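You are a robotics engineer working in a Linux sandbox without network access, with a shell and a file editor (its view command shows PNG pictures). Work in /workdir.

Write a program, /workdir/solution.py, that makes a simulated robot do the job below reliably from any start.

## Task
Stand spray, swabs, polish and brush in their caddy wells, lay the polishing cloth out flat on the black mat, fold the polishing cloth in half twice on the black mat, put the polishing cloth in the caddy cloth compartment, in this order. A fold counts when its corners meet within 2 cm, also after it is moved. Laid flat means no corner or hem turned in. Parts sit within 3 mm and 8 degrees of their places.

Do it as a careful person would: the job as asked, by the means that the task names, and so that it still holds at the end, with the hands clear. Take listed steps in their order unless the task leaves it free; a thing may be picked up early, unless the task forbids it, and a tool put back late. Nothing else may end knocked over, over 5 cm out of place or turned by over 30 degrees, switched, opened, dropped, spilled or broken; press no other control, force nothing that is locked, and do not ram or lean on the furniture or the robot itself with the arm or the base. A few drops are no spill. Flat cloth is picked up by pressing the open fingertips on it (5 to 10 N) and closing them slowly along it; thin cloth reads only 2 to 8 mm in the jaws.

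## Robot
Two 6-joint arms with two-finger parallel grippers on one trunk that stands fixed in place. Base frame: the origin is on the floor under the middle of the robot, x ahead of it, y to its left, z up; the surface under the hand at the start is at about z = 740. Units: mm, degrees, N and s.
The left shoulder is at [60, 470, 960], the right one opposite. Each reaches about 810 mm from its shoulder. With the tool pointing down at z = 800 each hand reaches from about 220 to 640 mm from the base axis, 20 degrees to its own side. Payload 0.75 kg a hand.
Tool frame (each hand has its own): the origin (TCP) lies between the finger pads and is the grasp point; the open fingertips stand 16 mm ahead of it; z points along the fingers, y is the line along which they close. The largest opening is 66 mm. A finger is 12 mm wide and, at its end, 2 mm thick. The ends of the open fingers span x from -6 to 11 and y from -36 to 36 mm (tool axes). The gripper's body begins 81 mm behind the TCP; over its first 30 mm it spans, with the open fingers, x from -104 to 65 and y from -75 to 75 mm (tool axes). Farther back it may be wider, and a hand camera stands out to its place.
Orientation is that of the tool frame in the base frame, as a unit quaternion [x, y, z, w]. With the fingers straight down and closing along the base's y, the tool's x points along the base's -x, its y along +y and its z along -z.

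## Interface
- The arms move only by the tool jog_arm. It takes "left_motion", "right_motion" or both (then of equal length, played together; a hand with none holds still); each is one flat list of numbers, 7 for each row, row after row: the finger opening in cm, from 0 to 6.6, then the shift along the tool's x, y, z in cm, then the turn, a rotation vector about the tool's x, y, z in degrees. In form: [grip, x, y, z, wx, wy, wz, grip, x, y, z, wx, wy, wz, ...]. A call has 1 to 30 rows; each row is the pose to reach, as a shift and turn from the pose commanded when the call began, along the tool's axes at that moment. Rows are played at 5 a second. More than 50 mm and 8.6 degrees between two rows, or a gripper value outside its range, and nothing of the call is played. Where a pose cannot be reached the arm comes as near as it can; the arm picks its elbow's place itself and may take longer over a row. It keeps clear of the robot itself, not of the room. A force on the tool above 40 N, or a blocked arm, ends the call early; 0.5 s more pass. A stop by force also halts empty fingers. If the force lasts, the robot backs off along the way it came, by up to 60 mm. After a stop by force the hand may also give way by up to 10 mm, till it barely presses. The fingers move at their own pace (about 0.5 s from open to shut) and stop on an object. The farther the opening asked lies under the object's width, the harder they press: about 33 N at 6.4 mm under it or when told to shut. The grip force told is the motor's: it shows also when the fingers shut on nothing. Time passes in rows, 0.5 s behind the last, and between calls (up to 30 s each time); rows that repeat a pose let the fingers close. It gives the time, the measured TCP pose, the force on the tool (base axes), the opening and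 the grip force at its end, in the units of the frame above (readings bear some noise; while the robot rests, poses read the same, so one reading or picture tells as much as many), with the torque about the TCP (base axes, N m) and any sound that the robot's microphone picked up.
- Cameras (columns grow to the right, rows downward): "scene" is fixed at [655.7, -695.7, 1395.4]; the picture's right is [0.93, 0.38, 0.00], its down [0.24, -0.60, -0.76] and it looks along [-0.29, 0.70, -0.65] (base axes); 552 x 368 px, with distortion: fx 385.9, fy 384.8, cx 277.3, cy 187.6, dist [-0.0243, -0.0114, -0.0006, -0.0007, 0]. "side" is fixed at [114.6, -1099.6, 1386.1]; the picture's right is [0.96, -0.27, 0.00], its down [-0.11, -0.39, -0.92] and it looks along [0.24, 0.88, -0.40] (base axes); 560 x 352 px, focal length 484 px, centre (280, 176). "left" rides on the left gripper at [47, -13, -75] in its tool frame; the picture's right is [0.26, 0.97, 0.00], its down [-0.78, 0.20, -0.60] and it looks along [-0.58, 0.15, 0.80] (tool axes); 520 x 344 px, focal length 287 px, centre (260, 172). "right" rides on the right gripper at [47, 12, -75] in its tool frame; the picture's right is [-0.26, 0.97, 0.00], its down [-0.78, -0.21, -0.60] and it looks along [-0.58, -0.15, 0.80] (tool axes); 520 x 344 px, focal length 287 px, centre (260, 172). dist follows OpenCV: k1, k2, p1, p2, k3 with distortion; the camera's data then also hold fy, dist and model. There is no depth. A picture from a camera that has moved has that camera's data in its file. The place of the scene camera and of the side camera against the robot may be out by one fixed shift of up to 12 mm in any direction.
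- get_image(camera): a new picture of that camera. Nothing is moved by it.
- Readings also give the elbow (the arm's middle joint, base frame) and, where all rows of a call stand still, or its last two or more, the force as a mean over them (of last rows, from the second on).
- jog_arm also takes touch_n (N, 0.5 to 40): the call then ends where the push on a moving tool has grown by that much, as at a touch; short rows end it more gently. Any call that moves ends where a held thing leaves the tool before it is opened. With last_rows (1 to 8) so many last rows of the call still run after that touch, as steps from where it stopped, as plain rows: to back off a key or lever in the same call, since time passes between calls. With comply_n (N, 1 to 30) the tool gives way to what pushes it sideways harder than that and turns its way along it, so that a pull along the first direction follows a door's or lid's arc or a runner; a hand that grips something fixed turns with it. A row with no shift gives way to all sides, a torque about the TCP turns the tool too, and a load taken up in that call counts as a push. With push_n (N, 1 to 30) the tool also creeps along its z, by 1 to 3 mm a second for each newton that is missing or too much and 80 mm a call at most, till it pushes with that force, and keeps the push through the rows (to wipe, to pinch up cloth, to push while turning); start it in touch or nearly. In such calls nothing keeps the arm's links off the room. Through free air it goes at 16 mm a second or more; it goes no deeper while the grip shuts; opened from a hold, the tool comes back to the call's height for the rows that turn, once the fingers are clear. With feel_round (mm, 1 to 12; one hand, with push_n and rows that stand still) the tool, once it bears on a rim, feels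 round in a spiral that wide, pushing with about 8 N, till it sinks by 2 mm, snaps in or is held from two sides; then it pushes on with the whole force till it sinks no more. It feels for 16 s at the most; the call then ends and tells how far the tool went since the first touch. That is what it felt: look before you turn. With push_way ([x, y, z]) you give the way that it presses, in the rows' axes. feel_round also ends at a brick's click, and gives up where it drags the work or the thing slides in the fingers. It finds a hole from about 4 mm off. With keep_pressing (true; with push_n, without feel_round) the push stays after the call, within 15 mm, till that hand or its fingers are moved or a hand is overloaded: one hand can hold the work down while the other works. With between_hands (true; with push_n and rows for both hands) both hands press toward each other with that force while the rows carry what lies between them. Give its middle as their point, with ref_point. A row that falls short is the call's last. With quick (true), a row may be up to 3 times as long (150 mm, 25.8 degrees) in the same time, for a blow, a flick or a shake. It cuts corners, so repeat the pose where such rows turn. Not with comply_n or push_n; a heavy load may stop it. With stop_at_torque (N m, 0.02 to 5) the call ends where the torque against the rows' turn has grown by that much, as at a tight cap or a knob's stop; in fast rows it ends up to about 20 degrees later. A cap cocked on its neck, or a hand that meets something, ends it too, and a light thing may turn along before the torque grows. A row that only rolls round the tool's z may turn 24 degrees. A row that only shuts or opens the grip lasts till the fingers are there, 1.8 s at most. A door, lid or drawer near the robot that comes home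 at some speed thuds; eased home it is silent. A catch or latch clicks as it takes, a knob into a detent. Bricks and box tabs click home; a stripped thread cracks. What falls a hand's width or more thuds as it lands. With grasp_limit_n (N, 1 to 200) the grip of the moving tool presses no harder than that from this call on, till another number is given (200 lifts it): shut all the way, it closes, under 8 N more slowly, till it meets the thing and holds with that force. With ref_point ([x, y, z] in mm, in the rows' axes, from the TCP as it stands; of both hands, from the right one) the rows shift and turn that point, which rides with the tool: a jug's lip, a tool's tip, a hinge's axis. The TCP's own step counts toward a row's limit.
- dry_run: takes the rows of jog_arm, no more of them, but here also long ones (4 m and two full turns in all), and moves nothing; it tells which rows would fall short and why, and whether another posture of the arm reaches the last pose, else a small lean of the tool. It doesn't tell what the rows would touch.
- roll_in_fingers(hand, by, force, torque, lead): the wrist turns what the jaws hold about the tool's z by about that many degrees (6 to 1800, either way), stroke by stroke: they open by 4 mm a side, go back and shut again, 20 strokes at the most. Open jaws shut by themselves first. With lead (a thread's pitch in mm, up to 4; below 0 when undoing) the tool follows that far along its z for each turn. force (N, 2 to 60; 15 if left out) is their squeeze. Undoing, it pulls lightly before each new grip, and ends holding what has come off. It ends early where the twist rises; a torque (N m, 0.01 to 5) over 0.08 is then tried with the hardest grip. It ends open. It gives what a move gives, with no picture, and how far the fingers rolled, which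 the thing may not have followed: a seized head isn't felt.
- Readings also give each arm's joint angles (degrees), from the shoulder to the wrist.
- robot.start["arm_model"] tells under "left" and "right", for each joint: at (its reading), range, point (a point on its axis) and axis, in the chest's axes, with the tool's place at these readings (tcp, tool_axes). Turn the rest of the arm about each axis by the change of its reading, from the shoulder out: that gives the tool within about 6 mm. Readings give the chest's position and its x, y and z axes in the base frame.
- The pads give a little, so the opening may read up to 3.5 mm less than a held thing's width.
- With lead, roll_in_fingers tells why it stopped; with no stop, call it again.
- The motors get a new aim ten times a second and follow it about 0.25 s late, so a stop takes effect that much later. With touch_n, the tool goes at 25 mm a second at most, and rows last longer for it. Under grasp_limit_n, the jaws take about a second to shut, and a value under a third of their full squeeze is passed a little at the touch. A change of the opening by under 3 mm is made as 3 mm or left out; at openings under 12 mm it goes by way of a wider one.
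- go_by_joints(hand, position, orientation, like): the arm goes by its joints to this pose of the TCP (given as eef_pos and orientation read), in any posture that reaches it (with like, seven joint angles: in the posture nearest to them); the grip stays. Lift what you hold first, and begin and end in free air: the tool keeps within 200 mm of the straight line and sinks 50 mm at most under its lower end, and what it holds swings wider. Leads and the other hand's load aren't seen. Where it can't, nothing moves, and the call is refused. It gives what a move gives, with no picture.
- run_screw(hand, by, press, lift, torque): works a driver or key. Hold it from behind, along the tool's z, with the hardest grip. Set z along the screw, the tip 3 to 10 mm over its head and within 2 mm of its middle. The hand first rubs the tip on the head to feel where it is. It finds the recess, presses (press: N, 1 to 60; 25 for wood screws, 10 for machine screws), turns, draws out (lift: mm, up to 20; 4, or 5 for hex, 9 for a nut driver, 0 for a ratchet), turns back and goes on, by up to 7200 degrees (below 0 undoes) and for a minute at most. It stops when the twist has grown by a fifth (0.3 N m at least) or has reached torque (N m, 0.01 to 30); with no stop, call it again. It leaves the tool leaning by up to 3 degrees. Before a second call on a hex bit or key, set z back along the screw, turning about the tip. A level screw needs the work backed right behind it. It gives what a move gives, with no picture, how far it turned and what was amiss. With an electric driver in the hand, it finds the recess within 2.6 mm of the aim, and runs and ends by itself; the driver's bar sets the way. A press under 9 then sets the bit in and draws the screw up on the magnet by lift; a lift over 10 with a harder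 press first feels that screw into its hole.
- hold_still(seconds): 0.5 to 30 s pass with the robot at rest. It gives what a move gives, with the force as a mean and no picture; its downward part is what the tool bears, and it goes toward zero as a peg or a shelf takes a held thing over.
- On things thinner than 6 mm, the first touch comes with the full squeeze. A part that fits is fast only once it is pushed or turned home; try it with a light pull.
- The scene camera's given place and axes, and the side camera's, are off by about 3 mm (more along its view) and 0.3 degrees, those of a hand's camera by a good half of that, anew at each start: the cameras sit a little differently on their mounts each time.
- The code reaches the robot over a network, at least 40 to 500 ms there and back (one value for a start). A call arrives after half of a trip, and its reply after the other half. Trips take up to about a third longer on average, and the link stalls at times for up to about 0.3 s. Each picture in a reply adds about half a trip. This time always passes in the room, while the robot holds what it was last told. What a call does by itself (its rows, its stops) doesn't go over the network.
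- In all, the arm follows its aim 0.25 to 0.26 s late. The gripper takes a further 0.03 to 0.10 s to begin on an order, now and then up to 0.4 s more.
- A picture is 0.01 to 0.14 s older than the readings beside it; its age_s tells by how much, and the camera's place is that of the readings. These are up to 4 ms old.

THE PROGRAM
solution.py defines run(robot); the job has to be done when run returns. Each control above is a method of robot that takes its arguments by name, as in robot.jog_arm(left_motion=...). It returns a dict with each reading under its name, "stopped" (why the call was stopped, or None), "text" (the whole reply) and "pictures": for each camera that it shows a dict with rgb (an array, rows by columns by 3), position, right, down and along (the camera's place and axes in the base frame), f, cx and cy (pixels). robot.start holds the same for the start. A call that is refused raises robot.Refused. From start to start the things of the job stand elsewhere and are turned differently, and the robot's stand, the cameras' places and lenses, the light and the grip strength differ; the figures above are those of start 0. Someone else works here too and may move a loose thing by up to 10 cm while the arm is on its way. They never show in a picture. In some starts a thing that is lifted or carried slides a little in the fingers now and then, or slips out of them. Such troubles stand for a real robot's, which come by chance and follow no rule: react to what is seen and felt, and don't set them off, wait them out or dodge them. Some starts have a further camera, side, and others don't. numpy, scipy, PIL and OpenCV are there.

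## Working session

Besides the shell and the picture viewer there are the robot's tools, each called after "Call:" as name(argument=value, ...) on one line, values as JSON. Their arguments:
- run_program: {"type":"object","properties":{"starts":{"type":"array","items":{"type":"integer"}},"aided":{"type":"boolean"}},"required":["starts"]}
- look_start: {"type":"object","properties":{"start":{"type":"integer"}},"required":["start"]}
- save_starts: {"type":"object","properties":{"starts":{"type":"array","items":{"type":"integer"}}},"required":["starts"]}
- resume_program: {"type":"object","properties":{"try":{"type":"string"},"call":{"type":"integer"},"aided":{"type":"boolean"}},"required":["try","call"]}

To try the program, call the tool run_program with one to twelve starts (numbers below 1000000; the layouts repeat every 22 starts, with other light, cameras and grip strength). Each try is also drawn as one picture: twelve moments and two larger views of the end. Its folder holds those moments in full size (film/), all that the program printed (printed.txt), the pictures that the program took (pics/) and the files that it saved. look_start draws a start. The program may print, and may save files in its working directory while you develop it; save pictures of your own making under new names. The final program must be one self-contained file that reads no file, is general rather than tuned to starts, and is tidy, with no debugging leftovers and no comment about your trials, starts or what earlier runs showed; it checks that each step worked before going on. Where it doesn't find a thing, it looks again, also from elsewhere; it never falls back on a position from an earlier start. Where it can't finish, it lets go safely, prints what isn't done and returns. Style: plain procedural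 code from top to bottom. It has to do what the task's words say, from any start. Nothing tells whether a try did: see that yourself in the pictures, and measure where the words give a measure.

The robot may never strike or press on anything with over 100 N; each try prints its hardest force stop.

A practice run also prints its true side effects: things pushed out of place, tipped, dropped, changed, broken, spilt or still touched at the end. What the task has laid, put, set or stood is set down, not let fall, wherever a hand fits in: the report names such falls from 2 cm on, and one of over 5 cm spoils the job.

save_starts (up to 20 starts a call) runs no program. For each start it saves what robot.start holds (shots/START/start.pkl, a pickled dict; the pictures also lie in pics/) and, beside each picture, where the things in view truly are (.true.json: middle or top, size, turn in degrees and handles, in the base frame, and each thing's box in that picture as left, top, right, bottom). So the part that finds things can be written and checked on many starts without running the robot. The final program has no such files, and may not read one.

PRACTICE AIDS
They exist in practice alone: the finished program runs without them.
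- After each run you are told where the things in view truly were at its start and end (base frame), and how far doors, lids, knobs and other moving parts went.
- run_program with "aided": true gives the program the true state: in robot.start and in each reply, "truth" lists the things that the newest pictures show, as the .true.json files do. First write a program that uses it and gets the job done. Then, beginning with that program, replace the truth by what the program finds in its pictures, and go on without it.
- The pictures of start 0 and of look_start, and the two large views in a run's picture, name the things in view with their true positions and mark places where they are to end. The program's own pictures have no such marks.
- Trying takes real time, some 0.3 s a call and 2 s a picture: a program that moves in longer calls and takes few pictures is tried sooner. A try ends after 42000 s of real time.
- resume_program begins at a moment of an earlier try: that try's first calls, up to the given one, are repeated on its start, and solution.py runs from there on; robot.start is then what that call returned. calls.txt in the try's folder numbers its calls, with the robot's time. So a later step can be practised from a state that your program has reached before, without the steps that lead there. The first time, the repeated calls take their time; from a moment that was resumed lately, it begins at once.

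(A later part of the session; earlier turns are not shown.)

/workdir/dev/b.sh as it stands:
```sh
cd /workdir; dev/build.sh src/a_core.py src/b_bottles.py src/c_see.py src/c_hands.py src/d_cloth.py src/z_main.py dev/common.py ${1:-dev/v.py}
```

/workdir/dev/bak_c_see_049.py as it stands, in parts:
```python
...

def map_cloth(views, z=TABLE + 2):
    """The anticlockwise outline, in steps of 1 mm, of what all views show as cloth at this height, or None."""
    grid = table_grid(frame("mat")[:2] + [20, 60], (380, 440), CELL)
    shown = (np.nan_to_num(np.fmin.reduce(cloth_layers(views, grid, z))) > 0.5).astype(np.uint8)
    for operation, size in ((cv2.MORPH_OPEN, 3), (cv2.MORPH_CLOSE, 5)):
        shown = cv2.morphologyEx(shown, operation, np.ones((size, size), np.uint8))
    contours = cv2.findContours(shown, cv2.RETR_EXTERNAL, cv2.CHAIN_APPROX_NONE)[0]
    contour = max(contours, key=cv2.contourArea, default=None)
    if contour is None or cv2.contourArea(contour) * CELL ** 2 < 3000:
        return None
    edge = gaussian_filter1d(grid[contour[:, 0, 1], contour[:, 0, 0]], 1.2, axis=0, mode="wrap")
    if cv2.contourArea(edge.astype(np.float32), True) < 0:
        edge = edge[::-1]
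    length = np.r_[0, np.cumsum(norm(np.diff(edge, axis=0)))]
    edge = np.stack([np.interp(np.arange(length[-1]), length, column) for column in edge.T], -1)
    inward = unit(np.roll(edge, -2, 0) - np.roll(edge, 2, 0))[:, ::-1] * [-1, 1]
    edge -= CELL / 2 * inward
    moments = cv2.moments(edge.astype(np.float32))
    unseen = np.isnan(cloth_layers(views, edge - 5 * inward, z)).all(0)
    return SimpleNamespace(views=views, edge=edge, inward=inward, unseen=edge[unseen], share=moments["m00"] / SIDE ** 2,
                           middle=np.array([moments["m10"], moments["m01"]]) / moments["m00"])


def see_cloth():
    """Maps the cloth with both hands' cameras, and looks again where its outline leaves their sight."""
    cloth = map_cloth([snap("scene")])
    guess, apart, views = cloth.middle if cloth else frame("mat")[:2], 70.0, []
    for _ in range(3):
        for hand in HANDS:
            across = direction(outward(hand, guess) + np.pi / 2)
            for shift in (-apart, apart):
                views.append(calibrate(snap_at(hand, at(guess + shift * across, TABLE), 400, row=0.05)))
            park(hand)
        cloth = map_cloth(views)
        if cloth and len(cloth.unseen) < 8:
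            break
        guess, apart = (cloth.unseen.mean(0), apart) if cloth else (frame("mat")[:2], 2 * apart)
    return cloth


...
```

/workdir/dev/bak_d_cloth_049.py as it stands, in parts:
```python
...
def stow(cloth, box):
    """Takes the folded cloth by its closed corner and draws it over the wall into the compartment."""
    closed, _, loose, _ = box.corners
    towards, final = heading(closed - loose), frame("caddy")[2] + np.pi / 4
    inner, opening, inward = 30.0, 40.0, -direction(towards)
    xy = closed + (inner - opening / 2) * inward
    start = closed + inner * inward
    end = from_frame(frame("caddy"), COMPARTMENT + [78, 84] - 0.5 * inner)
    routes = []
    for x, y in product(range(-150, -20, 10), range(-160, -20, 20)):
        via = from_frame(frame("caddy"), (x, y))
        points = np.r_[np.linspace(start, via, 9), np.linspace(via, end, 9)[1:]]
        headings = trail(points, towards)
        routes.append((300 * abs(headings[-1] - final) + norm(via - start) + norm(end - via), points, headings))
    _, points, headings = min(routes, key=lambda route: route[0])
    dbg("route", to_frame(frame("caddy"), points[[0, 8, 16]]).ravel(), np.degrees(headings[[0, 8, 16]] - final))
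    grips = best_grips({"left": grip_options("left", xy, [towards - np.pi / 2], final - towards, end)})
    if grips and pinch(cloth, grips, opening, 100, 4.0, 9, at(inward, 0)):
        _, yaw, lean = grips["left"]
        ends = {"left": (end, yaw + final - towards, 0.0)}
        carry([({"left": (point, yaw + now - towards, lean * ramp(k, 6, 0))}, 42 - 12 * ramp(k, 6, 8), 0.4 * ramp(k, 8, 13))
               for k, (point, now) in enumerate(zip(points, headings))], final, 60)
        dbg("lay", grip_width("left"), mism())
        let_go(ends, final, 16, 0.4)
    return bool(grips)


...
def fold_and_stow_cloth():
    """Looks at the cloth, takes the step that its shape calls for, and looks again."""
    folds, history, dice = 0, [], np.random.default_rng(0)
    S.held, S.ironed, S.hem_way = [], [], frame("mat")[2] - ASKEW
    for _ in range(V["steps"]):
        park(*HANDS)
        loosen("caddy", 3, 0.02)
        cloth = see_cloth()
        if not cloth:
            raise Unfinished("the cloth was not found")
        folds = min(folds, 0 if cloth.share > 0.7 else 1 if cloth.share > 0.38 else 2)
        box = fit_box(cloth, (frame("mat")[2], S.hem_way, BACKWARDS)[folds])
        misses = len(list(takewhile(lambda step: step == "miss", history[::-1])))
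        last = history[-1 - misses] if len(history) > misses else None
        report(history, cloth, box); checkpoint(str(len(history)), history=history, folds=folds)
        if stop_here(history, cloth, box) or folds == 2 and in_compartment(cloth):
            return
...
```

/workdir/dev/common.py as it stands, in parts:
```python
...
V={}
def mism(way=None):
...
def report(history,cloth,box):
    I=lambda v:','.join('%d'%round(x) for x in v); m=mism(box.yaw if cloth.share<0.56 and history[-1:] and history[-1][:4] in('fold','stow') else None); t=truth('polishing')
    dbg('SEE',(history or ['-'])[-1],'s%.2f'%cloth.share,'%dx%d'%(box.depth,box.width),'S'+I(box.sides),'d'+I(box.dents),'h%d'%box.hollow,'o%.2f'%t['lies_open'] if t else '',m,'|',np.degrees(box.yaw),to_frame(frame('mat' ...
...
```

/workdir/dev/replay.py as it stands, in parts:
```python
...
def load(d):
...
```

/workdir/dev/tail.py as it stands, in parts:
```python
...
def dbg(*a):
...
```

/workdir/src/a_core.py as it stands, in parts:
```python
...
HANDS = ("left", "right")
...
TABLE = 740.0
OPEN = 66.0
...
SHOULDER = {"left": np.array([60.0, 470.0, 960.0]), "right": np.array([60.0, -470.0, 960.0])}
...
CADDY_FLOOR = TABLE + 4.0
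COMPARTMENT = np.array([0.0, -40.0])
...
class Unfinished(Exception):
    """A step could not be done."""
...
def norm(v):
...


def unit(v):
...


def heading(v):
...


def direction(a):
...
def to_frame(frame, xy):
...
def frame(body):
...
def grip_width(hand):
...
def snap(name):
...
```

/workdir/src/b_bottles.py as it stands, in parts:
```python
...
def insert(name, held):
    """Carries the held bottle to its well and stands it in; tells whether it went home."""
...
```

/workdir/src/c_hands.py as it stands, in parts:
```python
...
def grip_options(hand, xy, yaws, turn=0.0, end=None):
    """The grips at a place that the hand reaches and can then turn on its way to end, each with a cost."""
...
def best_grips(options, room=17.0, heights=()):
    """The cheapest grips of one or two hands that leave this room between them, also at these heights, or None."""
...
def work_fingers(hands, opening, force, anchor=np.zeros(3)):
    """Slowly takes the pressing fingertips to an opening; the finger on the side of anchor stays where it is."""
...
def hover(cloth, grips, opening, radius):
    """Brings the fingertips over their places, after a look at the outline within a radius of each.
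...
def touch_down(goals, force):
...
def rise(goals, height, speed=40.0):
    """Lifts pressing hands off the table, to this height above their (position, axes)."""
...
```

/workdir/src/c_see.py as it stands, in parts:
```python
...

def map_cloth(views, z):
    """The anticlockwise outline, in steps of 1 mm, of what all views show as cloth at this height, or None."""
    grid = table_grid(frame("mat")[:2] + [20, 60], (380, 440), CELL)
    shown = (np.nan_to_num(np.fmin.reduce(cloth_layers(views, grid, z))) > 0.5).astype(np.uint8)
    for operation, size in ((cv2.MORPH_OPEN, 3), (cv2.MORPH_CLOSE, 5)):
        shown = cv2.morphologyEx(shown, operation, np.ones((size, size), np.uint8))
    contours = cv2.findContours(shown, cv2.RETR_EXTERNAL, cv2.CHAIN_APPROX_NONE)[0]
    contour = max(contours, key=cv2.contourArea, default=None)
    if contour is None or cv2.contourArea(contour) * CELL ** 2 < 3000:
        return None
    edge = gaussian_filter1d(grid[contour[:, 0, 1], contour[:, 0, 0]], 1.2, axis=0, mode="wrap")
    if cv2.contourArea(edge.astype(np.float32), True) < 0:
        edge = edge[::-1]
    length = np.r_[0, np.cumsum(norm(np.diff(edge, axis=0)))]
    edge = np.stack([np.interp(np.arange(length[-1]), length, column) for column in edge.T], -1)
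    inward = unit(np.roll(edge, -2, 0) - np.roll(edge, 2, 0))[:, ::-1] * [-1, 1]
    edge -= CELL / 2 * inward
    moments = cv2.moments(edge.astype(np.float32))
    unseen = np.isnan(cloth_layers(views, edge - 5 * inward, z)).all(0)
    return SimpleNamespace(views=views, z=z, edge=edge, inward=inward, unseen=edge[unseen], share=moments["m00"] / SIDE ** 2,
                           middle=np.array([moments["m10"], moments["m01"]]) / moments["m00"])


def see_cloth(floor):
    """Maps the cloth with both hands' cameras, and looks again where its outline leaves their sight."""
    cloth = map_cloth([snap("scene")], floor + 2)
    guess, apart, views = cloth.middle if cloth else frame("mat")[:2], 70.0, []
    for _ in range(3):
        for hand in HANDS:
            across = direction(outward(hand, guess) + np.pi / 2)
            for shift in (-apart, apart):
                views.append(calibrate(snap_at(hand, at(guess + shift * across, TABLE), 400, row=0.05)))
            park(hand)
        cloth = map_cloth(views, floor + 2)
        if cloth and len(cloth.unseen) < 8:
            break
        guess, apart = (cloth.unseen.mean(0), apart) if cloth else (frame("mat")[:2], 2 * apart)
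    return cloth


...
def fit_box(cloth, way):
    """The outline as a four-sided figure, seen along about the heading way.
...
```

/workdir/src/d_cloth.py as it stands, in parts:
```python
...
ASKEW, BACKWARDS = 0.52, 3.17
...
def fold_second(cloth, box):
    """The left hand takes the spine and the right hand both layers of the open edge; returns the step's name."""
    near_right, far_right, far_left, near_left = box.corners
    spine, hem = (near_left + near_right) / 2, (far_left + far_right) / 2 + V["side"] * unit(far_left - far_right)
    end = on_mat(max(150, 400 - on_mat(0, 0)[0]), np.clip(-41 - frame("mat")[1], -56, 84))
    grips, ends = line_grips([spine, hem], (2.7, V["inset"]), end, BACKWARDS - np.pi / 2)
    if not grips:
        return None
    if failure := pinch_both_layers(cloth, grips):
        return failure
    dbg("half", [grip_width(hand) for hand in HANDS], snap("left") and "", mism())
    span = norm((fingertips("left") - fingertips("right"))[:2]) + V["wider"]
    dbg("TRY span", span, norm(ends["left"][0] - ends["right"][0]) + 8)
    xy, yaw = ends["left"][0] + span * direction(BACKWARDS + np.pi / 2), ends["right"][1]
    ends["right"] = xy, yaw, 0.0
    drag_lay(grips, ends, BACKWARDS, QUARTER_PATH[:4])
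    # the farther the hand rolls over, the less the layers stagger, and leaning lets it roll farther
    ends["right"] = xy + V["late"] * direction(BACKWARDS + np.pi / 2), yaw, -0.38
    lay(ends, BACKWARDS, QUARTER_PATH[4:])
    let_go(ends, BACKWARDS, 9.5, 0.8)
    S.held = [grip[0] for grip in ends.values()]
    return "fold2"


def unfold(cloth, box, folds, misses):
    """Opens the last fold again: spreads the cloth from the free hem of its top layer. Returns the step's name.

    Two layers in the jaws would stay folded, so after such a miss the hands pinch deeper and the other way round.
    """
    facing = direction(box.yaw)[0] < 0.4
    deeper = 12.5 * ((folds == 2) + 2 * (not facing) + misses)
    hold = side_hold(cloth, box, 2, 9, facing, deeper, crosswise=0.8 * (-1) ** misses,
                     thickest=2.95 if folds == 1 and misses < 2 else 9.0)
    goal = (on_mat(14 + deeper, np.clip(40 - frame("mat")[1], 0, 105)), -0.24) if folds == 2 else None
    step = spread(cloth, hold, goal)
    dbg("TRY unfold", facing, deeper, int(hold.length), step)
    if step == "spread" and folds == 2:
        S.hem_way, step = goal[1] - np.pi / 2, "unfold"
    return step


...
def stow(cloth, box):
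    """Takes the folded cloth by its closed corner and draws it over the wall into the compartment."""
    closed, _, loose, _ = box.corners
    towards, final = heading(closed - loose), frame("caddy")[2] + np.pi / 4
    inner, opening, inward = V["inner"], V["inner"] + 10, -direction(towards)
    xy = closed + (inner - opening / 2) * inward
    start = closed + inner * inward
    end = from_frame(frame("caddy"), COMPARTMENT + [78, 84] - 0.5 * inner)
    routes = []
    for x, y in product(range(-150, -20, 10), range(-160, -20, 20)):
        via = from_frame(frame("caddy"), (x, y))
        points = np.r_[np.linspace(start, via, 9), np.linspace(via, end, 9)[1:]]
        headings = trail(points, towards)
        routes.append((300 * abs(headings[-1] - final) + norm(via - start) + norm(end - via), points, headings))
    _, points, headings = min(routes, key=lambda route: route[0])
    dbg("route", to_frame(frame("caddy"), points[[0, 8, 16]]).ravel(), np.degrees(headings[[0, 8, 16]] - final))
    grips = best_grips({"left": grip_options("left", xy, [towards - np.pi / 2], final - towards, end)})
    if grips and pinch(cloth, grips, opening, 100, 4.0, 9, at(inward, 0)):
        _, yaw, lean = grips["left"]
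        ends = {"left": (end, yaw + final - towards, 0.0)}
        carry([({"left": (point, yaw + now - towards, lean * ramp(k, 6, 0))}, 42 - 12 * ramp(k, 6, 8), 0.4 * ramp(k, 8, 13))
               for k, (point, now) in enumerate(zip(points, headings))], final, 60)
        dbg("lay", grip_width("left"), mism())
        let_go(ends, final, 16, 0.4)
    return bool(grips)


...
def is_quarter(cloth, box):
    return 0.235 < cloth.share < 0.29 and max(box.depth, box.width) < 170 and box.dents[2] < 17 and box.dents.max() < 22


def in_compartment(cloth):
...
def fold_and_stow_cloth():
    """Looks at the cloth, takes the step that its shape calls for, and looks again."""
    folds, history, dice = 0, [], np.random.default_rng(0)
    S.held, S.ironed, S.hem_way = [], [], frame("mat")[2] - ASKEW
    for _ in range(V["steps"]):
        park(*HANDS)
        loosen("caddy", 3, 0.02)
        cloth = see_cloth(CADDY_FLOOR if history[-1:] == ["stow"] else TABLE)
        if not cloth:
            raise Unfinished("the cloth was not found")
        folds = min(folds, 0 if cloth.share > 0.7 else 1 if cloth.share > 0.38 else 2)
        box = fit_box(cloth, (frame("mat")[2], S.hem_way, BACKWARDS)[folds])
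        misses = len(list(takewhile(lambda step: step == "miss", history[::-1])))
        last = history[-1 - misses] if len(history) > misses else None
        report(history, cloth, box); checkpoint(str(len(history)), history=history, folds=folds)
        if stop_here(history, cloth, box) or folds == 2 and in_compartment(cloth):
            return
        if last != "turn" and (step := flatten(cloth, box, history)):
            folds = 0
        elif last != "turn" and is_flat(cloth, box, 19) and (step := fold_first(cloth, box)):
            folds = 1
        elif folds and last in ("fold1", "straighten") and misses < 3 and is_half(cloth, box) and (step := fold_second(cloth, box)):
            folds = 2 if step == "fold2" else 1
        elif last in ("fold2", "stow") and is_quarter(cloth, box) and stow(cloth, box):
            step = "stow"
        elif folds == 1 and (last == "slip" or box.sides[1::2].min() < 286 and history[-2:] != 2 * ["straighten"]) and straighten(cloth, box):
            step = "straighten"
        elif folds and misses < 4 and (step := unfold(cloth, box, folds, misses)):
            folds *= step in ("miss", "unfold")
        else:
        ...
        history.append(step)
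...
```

```bash
cd /workdir; for d in runs/051_*; do echo == $d $(grep -o "'inner.*" $d/dbg.txt | head -1); sed -n '/SEE fold2/,$p' $d/dbg.txt | grep "SEE\|TRY squee\|TRY pat\|REPLY\|nogrip" | sed 's/^\[[0-9]* t[0-9]*\] //; s/|.*//; s/ s0\.2[0-9]//; s/ h[0-9]* o0\.[0-9]*//; s/TRY //; s/SEE //'; done
```

```text
== runs/051_start22011 'inner': 30.0, 'ops': 'QV'}
fold2 160x159 S141,152,154,143 d2,13,6,2 D13,10,9,10,10,19 top16 (-6,-1,1)(-5,7,6)(4,2,3)(6,-8,2) 
patted 1 13.88  D11,12,14,11,2,20 top23 (1,2,1)(-3,6,14)(0,2,3)(1,-10,2)
foldQ 158x160 S140,153,151,146 d2,15,5,2 D10,10,10,12,7,19 top16 (-3,-1,1)(-4,7,7)(4,3,2)(4,-9,1) 
stow 157x160 S147,155,147,143 d5,3,10,5 D12,7,10,4,10,11 top18 (-3,6,5)(-3,0,13)(2,-3,8)(5,-3,5) 
patted 1 11.59  D8,8,15,3,10,11 top28 (4,5,5)(-2,-1,18)(-1,-3,10)(0,-2,7)
foldQ 158x159 S145,156,146,142 d7,4,9,4 D10,8,10,2,10,10 top19 (-3,6,5)(-3,0,13)(2,-3,7)(3,-3,5) 
   REPLY stopped in row 7 (left hand): the held thing left the tool; the commanded pose is now the measured one []
squeezed 38.40  D5,6,9,3,6,9 top19 (0,4,6)(-3,0,14)(0,-2,9)(2,-1,6)
foldV 158x158 S147,155,145,142 d5,4,8,5 D9,7,9,3,9,10 top19 (-2,5,5)(-2,0,13)(1,-3,7)(3,-2,5) 
== runs/051_start924 'inner': 30.0, 'ops': 'VP'}
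fold2 155x157 S152,148,150,145 d4,4,8,2 D8,6,9,4,12,6 top20 (-4,5,3)(-1,-1,10)(4,-3,6)(1,-1,4) 
squeezed 40.30  D7,7,15,8,12,14 top18 (-3,5,3)(-2,-1,17)(3,-3,11)(2,-1,3)
foldV 155x155 S150,148,149,146 d4,4,5,3 D6,7,12,5,11,10 top18 (-3,4,2)(-1,-1,13)(3,-3,8)(2,0,3) 
stow 157x160 S145,153,153,143 d8,3,7,2 D6,7,11,5,9,10 top19 (-2,5,7)(-3,-3,15)(2,-3,10)(3,1,7) 
squeezed 40.10  D5,7,16,8,11,15 top21 (0,4,6)(-3,-2,21)(1,-3,15)(3,0,7)
foldV 156x158 S148,152,151,144 d7,3,4,2 D5,6,12,5,9,11 top19 (-1,4,6)(-3,-2,17)(1,-3,12)(3,0,7) 
patted 1 8.00  D4,3,13,7,11,10 top26 (3,4,6)(-3,-1,17)(-2,-2,14)(2,0,8)
patted 3 0.44  D4,5,9,4,7,8 top19 (-1,4,6)(-2,-1,14)(1,-3,10)(2,0,7)
foldP 156x158 S148,152,149,143 d7,2,4,3 D5,4,8,3,7,7 top19 (-2,4,6)(-2,-2,12)(1,-2,9)(2,1,7) 
== runs/051_start926 'inner': 30.0, 'ops': 'PV'}
fold2 156x156 S148,146,150,146 d5,4,7,4 D7,9,10,6,13,6 top22 (-4,4,1)(-2,0,10)(5,-4,6)(1,0,4) 
patted 1 14.68  D6,11,16,4,10,12 top22 (0,5,1)(-3,-1,16)(1,-4,5)(2,0,4)
patted 3 0.20  D4,8,10,6,10,9 top22 (-3,2,1)(-3,-2,11)(4,-3,7)(1,2,3)
foldP 156x154 S148,147,149,146 d4,4,6,4 D5,9,7,5,10,5 top21 (-3,3,1)(-3,0,8)(5,-4,4)(1,0,4) 
stow 158x156 S141,152,151,146 d7,7,7,2 D6,8,10,6,12,6 top23 (-3,5,5)(-2,-1,13)(3,-5,8)(1,1,8) 
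patted 1 10.98  D4,8,13,3,7,9 top26 (3,4,5)(-2,-2,16)(-1,-3,8)(1,1,7)
patted 3 -0.17  D5,7,9,4,9,6 top23 (-2,4,5)(-2,-1,13)(3,-4,8)(1,0,7)
foldP 156x155 S144,151,150,143 d8,3,6,4 D6,7,9,4,9,7 top23 (-2,4,5)(-2,-1,13)(3,-4,8)(2,0,7) 
squeezed 40.40  D3,5,13,6,9,11 top23 (1,3,5)(-2,-1,18)(0,-2,13)(2,0,7)
foldV 156x156 S141,150,151,145 d9,5,4,4 D4,7,9,4,8,7 top23 (-1,3,5)(-2,-1,13)(2,-3,8)(2,1,7) 
== runs/051_start935 'inner': 30.0, 'ops': 'WP'}
fold2 157x153 S150,147,150,144 d3,5,4,3 D5,11,9,8,13,7 top24 (-5,3,1)(-2,-1,9)(7,-1,3)(-1,0,2) 
squeezed 30.40  D1,13,19,11,12,18 top21 (-1,2,1)(-4,-1,20)(6,-1,11)(-1,0,2)
foldW 157x153 S148,146,151,146 d3,5,2,4 D2,10,9,7,9,8 top19 (-3,1,1)(-2,-1,10)(6,-2,4)(-1,1,2) 
stow 157x157 S147,154,148,134 d13,3,5,4 D5,8,11,4,10,8 top26 (-2,5,5)(-3,-2,14)(4,-3,9)(1,0,7) 
squeezed 21.20  D2,6,16,9,11,13 top26 (1,2,5)(-3,-2,20)(2,0,16)(1,0,7)
foldW 156x154 S145,148,147,138 d14,3,2,5 D3,8,9,4,6,9 top26 (-2,1,5)(-3,-1,14)(3,-2,8)(1,1,6) 
patted 1 7.56  D1,5,12,6,7,11 top26 (3,0,5)(-4,-1,16)(0,1,12)(2,0,6)
patted 3 -0.01  D3,5,10,5,7,9 top26 (-2,2,5)(-2,-3,14)(2,-1,11)(1,1,6)
foldP 156x154 S146,148,146,138 d13,3,2,5 D2,6,9,3,6,8 top26 (-1,2,5)(-2,-2,13)(3,0,9)(1,1,6) 
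== runs/051_start946 'inner': 30.0, 'ops': 'QV'}
fold2 157x158 S146,151,149,145 d3,10,5,2 D4,12,13,9,8,17 top21 (0,-2,2)(-7,5,11)(4,2,8)(3,-5,1) 
patted 1 19.55  D5,11,19,10,10,21 top21 (2,0,1)(-6,5,18)(2,0,11)(2,-5,2)
foldQ 156x157 S146,149,147,145 d3,10,6,3 D5,10,12,7,7,16 top20 (0,-1,1)(-5,5,11)(3,0,7)(2,-5,1) 
stow 155x155 S146,150,149,142 d7,4,6,3 D7,8,9,7,8,13 top25 (-1,3,6)(-5,2,15)(2,-2,12)(3,-3,5) 
patted 1 15.80  D7,10,17,5,8,14 top31 (3,3,5)(-4,1,21)(-2,0,11)(2,-3,8)
foldQ 154x156 S148,150,146,141 d8,3,5,3 D6,8,8,3,4,11 top24 (0,2,5)(-4,2,12)(2,-1,7)(3,-4,5) 
   REPLY stopped in row 7 (left hand): the held thing left the tool; the commanded pose is now the measured one []
squeezed 39.00  D4,8,18,11,11,18 top25 (0,3,7)(-4,0,25)(2,-1,18)(2,-1,7)
foldV 154x155 S148,148,146,143 d9,3,3,3 D5,8,8,3,4,11 top24 (-1,1,5)(-4,1,13)(2,0,7)(3,-2,5) 
== runs/051_start948 'inner': 40.0, 'ops': 'VP'}
fold2 158x160 S149,145,154,144 d5,7,12,1 D18,11,19,7,25,10 top22 (-13,9,1)(0,-3,11)(9,-5,4)(4,-1,1) 
squeezed 40.00  D17,7,17,4,19,11 top21 (-11,6,1)(0,-2,12)(6,-3,6)(5,-1,2)
foldV 157x159 S149,147,150,146 d5,8,9,2 D16,9,16,4,20,9 top21 (-11,6,2)(0,-2,11)(7,-4,4)(4,-1,2) 
stow 160x162 S139,151,157,131 d21,2,10,6 D9,8,15,13,20,10 top24 (-7,8,5)(0,-4,12)(5,-9,8)(2,4,6) 
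   REPLY stopped in row 7 (left hand): the held thing left the tool; the commanded pose is now the measured one []
squeezed 38.90  D7,5,11,10,12,10 top24 (-4,5,5)(-1,-3,13)(1,-6,9)(3,4,7)
foldV 157x162 S145,151,155,127 d21,3,8,5 D8,7,12,12,16,10 top24 (-5,6,5)(-1,-3,12)(3,-8,8)(3,4,6) 
patted 1 7.06  D2,7,12,10,10,11 top24 (1,4,5)(-1,-3,15)(-2,-6,8)(2,4,7)
patted 3 1.47  D7,7,11,12,15,9 top24 (-5,6,5)(0,-2,12)(3,-8,8)(2,4,6)
foldP 157x162 S142,153,154,129 d19,2,4,6 D7,8,10,12,15,8 top24 (-5,5,5)(-1,-2,12)(4,-8,9)(2,4,7) 
== runs/051_start957 'inner': 40.0, 'ops': 'PV'}
fold2 157x159 S142,154,151,142 d4,14,4,2 D6,11,10,8,7,15 top18 (-2,-2,1)(-5,6,7)(4,2,2)(3,-6,1) 
patted 1 1.80  D5,12,13,6,3,16 top17 (0,-1,2)(-5,5,13)(2,1,4)(2,-5,2)
patted 3 7.82  D7,11,8,4,5,12 top20 (-1,2,1)(-6,0,8)(3,1,2)(4,-3,1)
foldP 159x157 S141,151,153,143 d4,14,4,2 D8,11,7,7,6,14 top18 (-2,0,1)(-6,4,6)(4,2,1)(4,-5,1) 
stow 155x155 S135,149,148,135 d16,7,5,2 D7,10,8,3,5,12 top34 (0,3,6)(-6,2,12)(3,-1,8)(3,-4,6) 
patted 1 5.67  D6,10,16,6,6,16 top34 (2,2,5)(-5,1,20)(0,0,11)(3,-4,6)
patted 3 -1.46  D8,9,8,3,5,12 top34 (0,4,6)(-5,1,13)(2,-1,8)(3,-4,6)
foldP 155x154 S137,145,149,137 d15,8,4,3 D7,10,7,3,5,11 top34 (-1,2,6)(-6,1,11)(3,0,7)(4,-3,6) 
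squeezed 38.90  D5,9,12,7,9,13 top34 (0,4,7)(-5,0,18)(3,-2,14)(2,-1,7)
foldV 155x153 S137,146,146,138 d15,8,3,2 D5,9,9,2,4,11 top34 (0,2,5)(-5,1,13)(2,-1,7)(3,-3,6) 
== runs/051_start968 'inner': 40.0, 'ops': 'WP'}
fold2 161x154 S151,137,158,144 d4,11,7,3 D10,9,9,5,15,9 top21 (-8,2,2)(0,3,8)(7,-2,3)(1,-4,2) 
   REPLY stopped in row 6 (right hand): the held thing left the tool; the commanded pose is now the measured one []
squeezed 29.40  D5,8,16,16,18,16 top24 (-4,3,4)(-1,1,20)(5,-5,18)(0,1,4)
foldW 158x155 S150,141,151,146 d4,12,3,3 D7,7,9,4,9,10 top18 (-5,0,2)(-1,4,10)(4,0,6)(2,-4,4) 
stow 158x154 S144,144,152,145 d6,5,7,4 D9,8,7,3,8,11 top23 (-2,3,6)(-3,3,13)(2,-2,10)(3,-4,7) 
squeezed 28.30  D5,7,12,8,11,12 top24 (-1,3,6)(-3,1,18)(3,-2,15)(2,-2,7)
foldW 157x152 S146,140,149,146 d7,5,2,4 D4,7,10,6,7,11 top23 (-2,0,7)(-2,3,17)(3,0,13)(2,-2,7) 
patted 1 13.48  D3,4,12,7,8,11 top32 (4,-1,6)(-4,3,15)(-1,1,13)(2,-3,7)
patted 3 0.20  D8,2,6,3,7,5 top22 (-5,-1,6)(0,1,10)(2,1,8)(3,-2,6)
foldP 159x151 S146,142,147,145 d7,5,3,5 D8,3,6,3,8,5 top22 (-5,0,6)(0,1,10)(3,1,8)(3,-2,7) 
== runs/051_start970 'inner': 40.0, 'ops': 'QV'}
fold2 160x153 S148,134,150,142 d5,8,12,7 D14,12,21,7,22,12 top25 (-9,10,1)(-2,-8,10)(8,-4,4)(2,1,3) 
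patted 1 17.44  D11,13,23,6,17,16 top27 (2,11,1)(-5,-5,16)(0,-6,4)(2,0,2)
foldQ 157x153 S147,140,145,142 d5,9,9,5 D12,11,14,4,16,10 top24 (-6,8,1)(-3,-4,9)(5,-4,1)(3,0,1) 
stow 155x159 S141,148,153,136 d8,5,11,2 D12,8,13,5,16,9 top26 (-5,8,5)(-3,-4,11)(4,-5,7)(4,0,6) 
patted 1 17.49  D7,9,16,3,10,12 top32 (0,7,6)(-2,-4,18)(1,-3,9)(1,0,7)
foldQ 155x158 S144,148,149,134 d11,4,10,2 D10,9,12,5,14,9 top26 (-4,7,5)(-3,-3,12)(4,-5,6)(3,0,5) 
squeezed 39.00  D6,8,12,3,9,10 top26 (-1,6,6)(-2,-3,14)(2,-3,7)(2,0,5)
foldV 154x159 S141,149,150,136 d10,5,9,3 D8,7,11,4,11,9 top26 (-4,6,5)(-3,-3,12)(3,-3,7)(3,1,5) 
== runs/051_start979 'inner': 30.0, 'ops': 'VP'}
fold2 156x156 S153,144,142,141 d4,10,4,7 D8,13,10,7,8,13 top24 (-3,1,1)(-4,3,11)(5,2,1)(2,-5,2) 
squeezed 38.70  D8,12,18,8,11,17 top23 (-3,2,1)(-3,1,19)(5,0,9)(2,-4,3)
foldV 156x156 S152,143,141,142 d4,12,3,8 D7,13,11,7,8,12 top23 (-4,0,1)(-3,3,12)(5,1,1)(1,-5,3) 
stow 155x155 S144,149,144,142 d7,1,8,2 D8,11,14,7,15,11 top25 (-3,7,5)(-3,-3,16)(4,-6,7)(2,1,7) 
   REPLY stopped in row 7 (left hand): the held thing left the tool; the commanded pose is now the measured one []
squeezed 40.30  D8,11,16,3,10,13 top24 (-2,6,5)(-4,-2,19)(2,-3,9)(3,0,8)
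foldV 153x155 S144,148,146,142 d7,0,5,2 D7,11,13,4,10,11 top24 (-2,5,5)(-3,-2,17)(3,-4,8)(3,0,7) 
patted 1 7.29  D5,9,18,8,11,16 top26 (1,5,5)(-4,-2,21)(0,-3,13)(3,0,6)
patted 3 0.20  D7,11,14,5,11,12 top24 (-2,6,5)(-4,-1,17)(3,-5,9)(3,0,7)
foldP 153x155 S143,147,146,143 d7,1,5,2 D7,11,14,5,11,13 top24 (-2,6,5)(-4,-1,17)(3,-5,8)(3,0,6) 
== runs/051_start990 'inner': 30.0, 'ops': 'PV'}
fold2 155x153 S148,146,148,147 d4,4,6,2 D4,10,8,7,10,9 top22 (-2,2,1)(-4,1,9)(5,-4,5)(1,0,1) 
patted 1 -4.76  D4,10,8,7,10,9 top22 (-2,2,1)(-4,1,9)(5,-4,5)(1,0,1)
patted 3 -6.78  D4,10,8,7,10,9 top22 (-2,2,1)(-4,1,9)(5,-4,5)(1,0,1)
foldP 155x152 S149,146,148,145 d5,4,6,3 D4,10,8,7,10,9 top22 (-2,2,1)(-4,1,9)(5,-4,5)(1,0,1) 
stow 155x156 S138,151,152,144 d9,5,6,2 D4,10,9,6,10,10 top23 (-1,4,5)(-4,1,13)(4,-5,9)(2,0,5) 
patted 1 4.83  D3,7,10,4,8,7 top23 (2,3,5)(-4,0,13)(1,-4,9)(1,0,7)
patted 3 -0.59  D3,8,9,6,9,9 top23 (0,4,5)(-3,1,14)(2,-5,10)(2,0,6)
foldP 154x157 S138,151,151,145 d9,5,4,2 D3,9,9,6,9,8 top23 (0,4,5)(-5,0,12)(3,-4,9)(2,1,6) 
   REPLY stopped in row 6 (left hand): the held thing left the tool; the commanded pose is now the measured one []
squeezed 39.60  D3,6,14,12,14,13 top23 (0,4,5)(-4,-2,18)(2,-4,17)(1,1,6)
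foldV 154x156 S139,150,150,146 d9,3,3,1 D3,7,10,5,9,9 top23 (-1,4,5)(-4,-1,14)(3,-3,10)(2,1,6) 
== runs/051_start992 'inner': 30.0, 'ops': 'WP'}
fold2 155x155 S150,147,148,144 d4,4,6,4 D6,9,10,5,11,7 top23 (-3,4,1)(-3,-2,9)(5,-3,4)(1,0,3) 
squeezed 28.20  D3,11,17,9,12,15 top21 (-1,3,1)(-4,0,18)(4,-3,11)(1,0,3)
foldW 155x153 S149,144,148,145 d4,4,4,6 D3,10,9,5,9,9 top21 (-2,3,1)(-3,-1,10)(5,-3,3)(1,1,2) 
stow 155x160 S146,157,149,136 d11,2,4,3 D5,8,14,6,11,10 top26 (-2,6,5)(-3,-4,15)(3,-4,9)(2,2,8) 
squeezed 28.60  D3,8,17,7,9,16 top26 (2,3,6)(-3,-3,22)(0,-1,14)(2,0,7)
foldW 155x157 S146,152,145,140 d12,3,3,4 D3,7,10,2,6,9 top26 (0,2,5)(-4,-2,14)(2,-1,9)(2,1,7) 
patted 1 9.61  D3,6,13,4,7,11 top27 (2,3,5)(-3,-3,17)(-1,-1,11)(1,1,7)
patted 3 -0.30  D5,5,8,3,7,8 top26 (-2,3,5)(-2,-2,12)(2,-2,8)(3,1,6)
foldP 155x157 S147,150,147,139 d11,3,3,3 D3,5,8,3,6,7 top26 (-1,2,5)(-3,-2,12)(2,-2,9)(2,1,7) 
```

```bash
cd /workdir && python3 - <<'E'
import json,glob,numpy as np,pickle,re
T={}
for f in glob.glob('shots/0/pics/*.true.json'):
    d=json.load(open(f)); d=d if isinstance(d,list) else d.get('things',d)
    for t in d: T[t['name']]=t
print({k:v for k,v in T['caddy cloth compartment'].items() if k!='box'}); print({k:v for k,v in T['disc care caddy'].items() if k!='box'})
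E
grep -h -m1 "in_compartment" runs/04[789]_*/dbg.txt runs/051_*/dbg.txt >/dev/null; for d in runs/04[89]_* runs/051_*; do echo $d $(grep "in_compartment" $d/dbg.txt | tail -1 | cut -d' ' -f4-) $(grep "SEE stow" $d/dbg.txt | tail -1 | sed 's/.*| //; s/\[.*//'); done | cut -c6-120
```

```text
{'name': 'caddy cloth compartment', 'top': [495.0, 229.0, 744.0], 'size': [198.0, 198.0], 'yaw': -93.0}
{'name': 'disc care caddy', 'centre': [497.0, 269.0, 753.0], 'size': [284.0, 204.0, 26.0], 'yaw': -93.0, 'tilt': 0, 'foot_top_z': [740.0, 766.0]}
048_start858 [26.3 16.3] [-54.5 -66.7] [108.9 96.3] 183.33
048_start860 [-118.2 -238. ] [-205.9 -324.3] [ -27. -152.1] 176.23
048_start861 [18.1 16.6] [-58.6 -64.6] [98.4 94.9] 187.13
048_start862
048_start863 [27.8 5.2] [-54.6 -84.9] [105.6 85.9] 188.33
048_start864 [18.7 18.6] [-58.8 -61.5] [99.5 97.9] 178.32
048_start866 [ 7. 19.2] [-72.1 -59.7] [ 89.6 103.2] 172.25
048_start867 [ 9.8 12.2] [-68.2 -66.9] [88.6 92.6] 176.17
048_start869 [17.1 13.5] [-62.8 -70.4] [99.5 92. ] 181.06
048_start872 [-110.6 -253.9] [-201.6 -347.9] [ -15. -161.7]
048_start874 [23.2 14.6] [-55.9 -69.5] [107.7 95.5] 190.00
048_start878
049_start880 [21.9 9.9] [-61.4 -76. ] [106.7 93.6] 183.79
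049_start881 [18.8 10.7] [-64. -74.2] [102.8 90.7] 181.19
049_start884 [17.4 15.8] [-58.6 -65.5] [96.8 93.8] 188.58
049_start885
049_start887 [18.8 12.5] [-58.6 -72.7] [103.5 92.8] 182.24
049_start888 [22.9 12.9] [-54. -70.1] [104.2 93. ] 180.01
049_start890 [20.2 2.9] [-63.1 -86.6] [109.7 88.4] 184.76
049_start892 [19.7 12.3] [-63.7 -70.1] [105.3 95.1] 180.00
049_start893 [25.2 11. ] [-55.9 -74.4] [108.4 94.2] 184.08
049_start895
049_start897 [20.8 9.1] [-60.3 -69.1] [101.2 90.7] 180.82
049_start898 [20.4 12.3] [-59.6 -73.3] [103.6 94.4] 183.47
051_start22011 [24.4 8.6] [-55. -76.] [105.9 90.2] 180.07
051_start924 [18.8 13.2] [-63.2 -69.6] [102.1 93.3] 182.14
051_start926 [19.7 12.5] [-59.3 -70. ] [103.4 95.1] 179.39
051_start935 [22.8 8.1] [-61.8 -74.3] [105.8 87.2] 182.20
051_start946 [23. 10.7] [-56.9 -69.7] [103.1 89.5] 180.00
051_start948 [17.1 10.5] [-65.1 -71.8] [103.1 91.5] 179.66
051_start957 [14.6 19.7] [-62.6 -55.5] [94.7 99.1] 175.46
051_start968 [12.7 17.7] [-68.6 -62.9] [94.5 97.5] 180.91
051_start970 [ 8.9 21. ] [-67.5 -59.8] [89. 99.5] 173.38
051_start979 [19.2 8.1] [-62.1 -74.6] [99.8 90.6] 182.14
051_start990 [19.1 11.1] [-58.9 -70.1] [100.3 91.8] 180.71
051_start992 [16.6 13.5] [-63.1 -67.1] [97.4 92. ] 175.83
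```

```bash
cd /workdir && python3 - <<'E'
import cv2,glob,re,numpy as np
ims=[]
for s in (935,948,968,992):
    d=f'runs/051_start{s}'; L=open(d+'/dbg.txt').read().split('\n')
    ns=[int(l[1:l.index(' ')]) for l in L if 'TRY squeezed' in l]
    P=sorted(glob.glob(d+'/pics/*.png')); 
    import pickle
    st,LOG,_=pickle.load(open(d+'/log.pkl','rb'))
    idx=[i+1 for i,(n,kw,r) in enumerate(LOG) if n=='get_image']
    print(len(idx),len(P),P[:3],P[-2:],ns)
E
```

```text
150 154 ['runs/051_start935/pics/000_left.png', 'runs/051_start935/pics/000_right.png', 'runs/051_start935/pics/000_scene.png'] ['runs/051_start935/pics/518_right.png', 'runs/051_start935/pics/520_scene.png'] [360, 426]
150 154 ['runs/051_start948/pics/000_left.png', 'runs/051_start948/pics/000_right.png', 'runs/051_start948/pics/000_scene.png'] ['runs/051_start948/pics/520_right.png', 'runs/051_start948/pics/522_scene.png'] [357, 425]
154 158 ['runs/051_start968/pics/000_left.png', 'runs/051_start968/pics/000_right.png', 'runs/051_start968/pics/000_scene.png'] ['runs/051_start968/pics/530_right.png', 'runs/051_start968/pics/532_scene.png'] [371, 438]
150 154 ['runs/051_start992/pics/000_left.png', 'runs/051_start992/pics/000_right.png', 'runs/051_start992/pics/000_scene.png'] ['runs/051_start992/pics/521_right.png', 'runs/051_start992/pics/523_scene.png'] [360, 427]
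```

```bash
cd /workdir && cat > dev/picat.py <<'E'
import cv2,glob,pickle,numpy as np
def pics(d):
    st,LOG,_=pickle.load(open(d+'/log.pkl','rb'))
    idx=[i+1 for i,(n,kw,r) in enumerate(LOG) if n=='get_image']
    P=sorted((p for p in glob.glob(d+'/pics/*.png') if not p.split('/')[-1].startswith('000_')),key=lambda p:int(p.split('/')[-1].split('_')[0]))
    return dict(zip(idx,P))
def marks(d,word):
    return [int(l[1:l.index(' ')]) for l in open(d+'/dbg.txt') if word in l]
E
python3 - <<'E'
import sys; sys.path.insert(0,'dev')
from picat import *
rows=[]
for s in (935,948,22011):
    d=f'runs/051_start{s}'; P=pics(d); n=marks(d,'TRY squeezed')[-1]; m=marks(d,'SEE')[-1]
    a=[P[k] for k in P if k<=n and 'scene' not in P[k]][-2:]
    b=[P[k] for k in P if k<=m and 'left' in P[k]][-1]
    rows.append(np.hstack([cv2.imread(p) for p in a+[b]]))
cv2.imwrite('view/a.png',np.vstack(rows))
E
```

```text
(no output)
```

View /workdir/view/a.png

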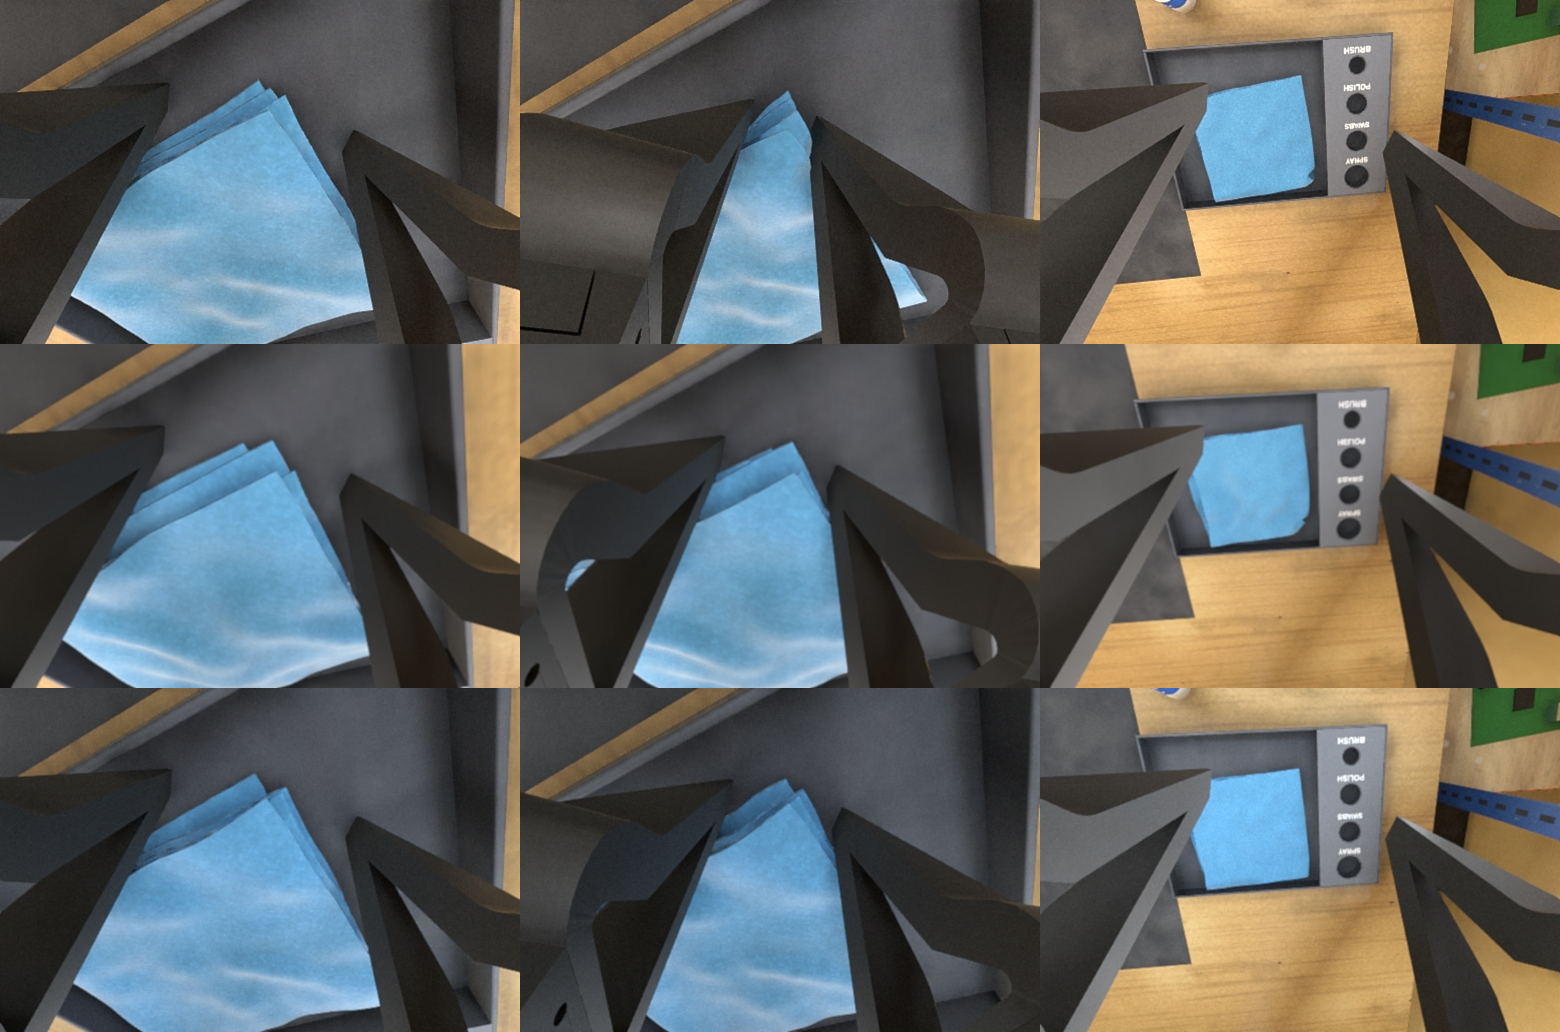

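```bash
cd /workdir && python3 - <<'E'
p='src/d_cloth.py'; s=open(p).read()
def rep(a,b):
    global s
    assert s.count(a)==1,a
    s=s.replace(a,b)
rep(' + V["side"] * unit(far_left - far_right)','')
rep('xy + V["late"] * direction(BACKWARDS + np.pi / 2), yaw','xy, yaw')
rep('V["inner"], V["inner"] + 10','30.0, 40.0')
rep('V["inset"]','20.0'); rep('V["wider"]','11')
rep('COMPARTMENT + [78, 84]','COMPARTMENT + [68, 86]')
rep('''def unfold(cloth''','''def square_up(cloth, box):
    """Nudges the four loose corners from both sides, which lines them up; tells whether the fingers fit beside them."""
    closed, _, loose, _ = box.corners
    towards = heading(closed - loose)
    xy = loose + 23 * direction(towards)
    if in_compartment(cloth) and np.abs(to_frame(frame("caddy"), xy) - COMPARTMENT).max() > 61:
        return False
    for hand in sorted(HANDS, key=lambda hand: norm(xy - SHOULDER[hand][:2])):
        if grips := best_grips({hand: grip_options(hand, xy, [towards])}):
            if goals := hover(cloth, grips, OPEN, 70):
                touch_down(goals, 3.0)
                for gap in V["gaps"]:
                    work_fingers(goals, gap, 3.0)
                    dbg("TRY squeezed", grip_width(hand), snap(hand) and "")
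                    work_fingers(goals, 60.0, 3.0)
                    dbg("TRY opened", mism(box.yaw))
                rise(goals, 28)
            return True
    return False


def unfold(cloth''')
rep('''    return 0.235 < cloth.share < 0.29 and max(box.depth, box.width) < 170 and box.dents[2] < 17 and box.dents.max() < 22''',
'''    return 0.23 < cloth.share < 0.3 and max(box.depth, box.width) < 176 and box.dents[1:].max() < 25''')
a=s.index('        cloth = see_cloth(CADDY_FLOOR'); b=s.index('        if not cloth:')
s=s[:a]+'''        cloth = see_cloth()
'''+s[b:]
rep('''        box = fit_box(cloth, (frame''','''        stowed = folds == 2 and in_compartment(cloth)
        if stowed:
            cloth = map_cloth(cloth.views, CADDY_FLOOR + 2)
        box = fit_box(cloth, (frame''')
rep('''        if stop_here(history, cloth, box) or folds == 2 and in_compartment(cloth):
            return
        if last != "turn" and (step := flatten''','''        folded = last in ("fold2", "square", "stow") and is_quarter(cloth, box)
        ragged = last != "square" or box.dents[2] > 6 and history[-3:] != 3 * ["square"]
        if stop_here(history, cloth, box): return
        if folded and ragged and square_up(cloth, box):
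            step = "square"
        elif stowed and folded:
            return
        elif stowed:
            raise Unfinished("the folds have opened in the compartment")
        elif folded and stow(cloth, box):
            step = "stow"
        elif last != "turn" and (step := flatten''')
rep('''        elif last in ("fold2", "stow") and is_quarter(cloth, box) and stow(cloth, box):
            step = "stow"
''','')
open(p,'w').write(s)
p='src/c_see.py'; s=open(p).read()
rep("def map_cloth(views, z):","def map_cloth(views, z=TABLE + 2):")
rep("def see_cloth(floor):","def see_cloth():"); rep('map_cloth([snap("scene")], floor + 2)','map_cloth([snap("scene")])'); rep("map_cloth(views, floor + 2)","map_cloth(views)")
open(p,'w').write(s)
p='dev/common.py'; s=open(p).read()
rep("in('fold','stow')","in('fold','stow','squa')")
open(p,'w').write(s)
E
cat > dev/v.py <<'E'
STARTS=[22001,22003,22004,22005,22008,22010,22012,22014,22016,22019,22020,22021]
def variant(k):
    V.update(steps=16,gaps=[(32.,32.,32.),(26.,26.,26.),(34.,26.,20.)][k%3])
    dbg('variant',V)
def stop_here(history,cloth,box):
    return len(_LOG)>760
E
sh dev/b.sh; timeout 500 python dev/t_mock.py 22001 22005 22008 22012 2>&1 | tail -30 | cut -c1-200; grep -c squeezed view/mock.txt; grep -n "dbg\|report(\|checkpoint\|stop_here\|V\[\|variant\|labels\|rank" src/*.py | grep -v "^[^:]*:[0-9]*: *dbg(" | cut -c1-170
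```

```text
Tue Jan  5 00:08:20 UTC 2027
== 22001
   pull
   laid 360 [309, 29, -64, 0] [456, -206, 132, 0]
   draw   stretch True   laid 205 [488, 80, -94, 0] [467, -204, 85, 0]
   laid 195 [348, -36, -33, 24] [454, -106, -33, 0]
   stow True  route [ -84.6 -265.3  -70.   -40.    53.    31. ] [ 5.8 35.2  3.2]
   t 447 calls 285 cpu 7
== 22005
   pull
   laid 360 [309, 30, -66, 0] [456, -205, 133, 0]
   laid 360 [538, 97, -92, 12] [529, -185, 87, 0]
   laid 360 [265, 83, -84, 0] [296, -194, 97, 0]
   stretch True   laid 205 [445, 101, -92, 0] [435, -183, 87, 0]
   laid 195 [326, -13, -33, 24] [432, -83, -33, 0]
   stow True  route [ -31.2 -297.4  -60.   -60.    53.    31. ] [ 3.7 44.2 11.7]
   t 531 calls 333 cpu 8
== 22008
   pull
   laid 360 [309, 29, -66, 0] [456, -205, 133, 0]
   draw   stretch True   laid 205 [480, 117, -93, 0] [465, -167, 86, 0]
   laid 195 [367, 21, -43, 24] [459, -67, -43, 0]
   stow True  route [ -83.8 -337.7  -80.   -40.    53.    31. ] [ 4.7 40.7  3.1]
   t 454 calls 286 cpu 7
== 22012
   pull
   laid 360 [309, 30, -65, 0] [456, -206, 130, 0]
   draw   stretch True   laid 205 [472, 29, -96, 12] [438, -254, 83, 0]
   laid 195 [342, -80, -37, 24] [444, -157, -37, 0]
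   stow True  route [ -86.4 -216.3  -70.   -40.    53.    31. ] [ 8.3 31.5  1.7]
   t 447 calls 286 cpu 7
6
src/a_core.py:497:    if not view.fits and sum(view.expected) > 20: dbg("cal", view.name, view.hits, view.expected, view.surprise, view.fits)
src/c_hands.py:361:        if distance == 0: dbg("lay", [grip_width(hand) for hand in ends], mism(way))
src/d_cloth.py:200:    for rank, hold in enumerate(holds):
src/d_cloth.py:201:        labels = [true_corner(place[0]) for place in hold.places]
src/d_cloth.py:355:                for gap in V["gaps"]:
src/d_cloth.py:434:    for _ in range(V["steps"]):
src/d_cloth.py:447:        report(history, cloth, box); checkpoint(str(len(history)), history=history, folds=folds)
src/d_cloth.py:450:        if stop_here(history, cloth, box): return
src/z_main.py:14:    begin(robot); variant(STARTS.index(START))
```

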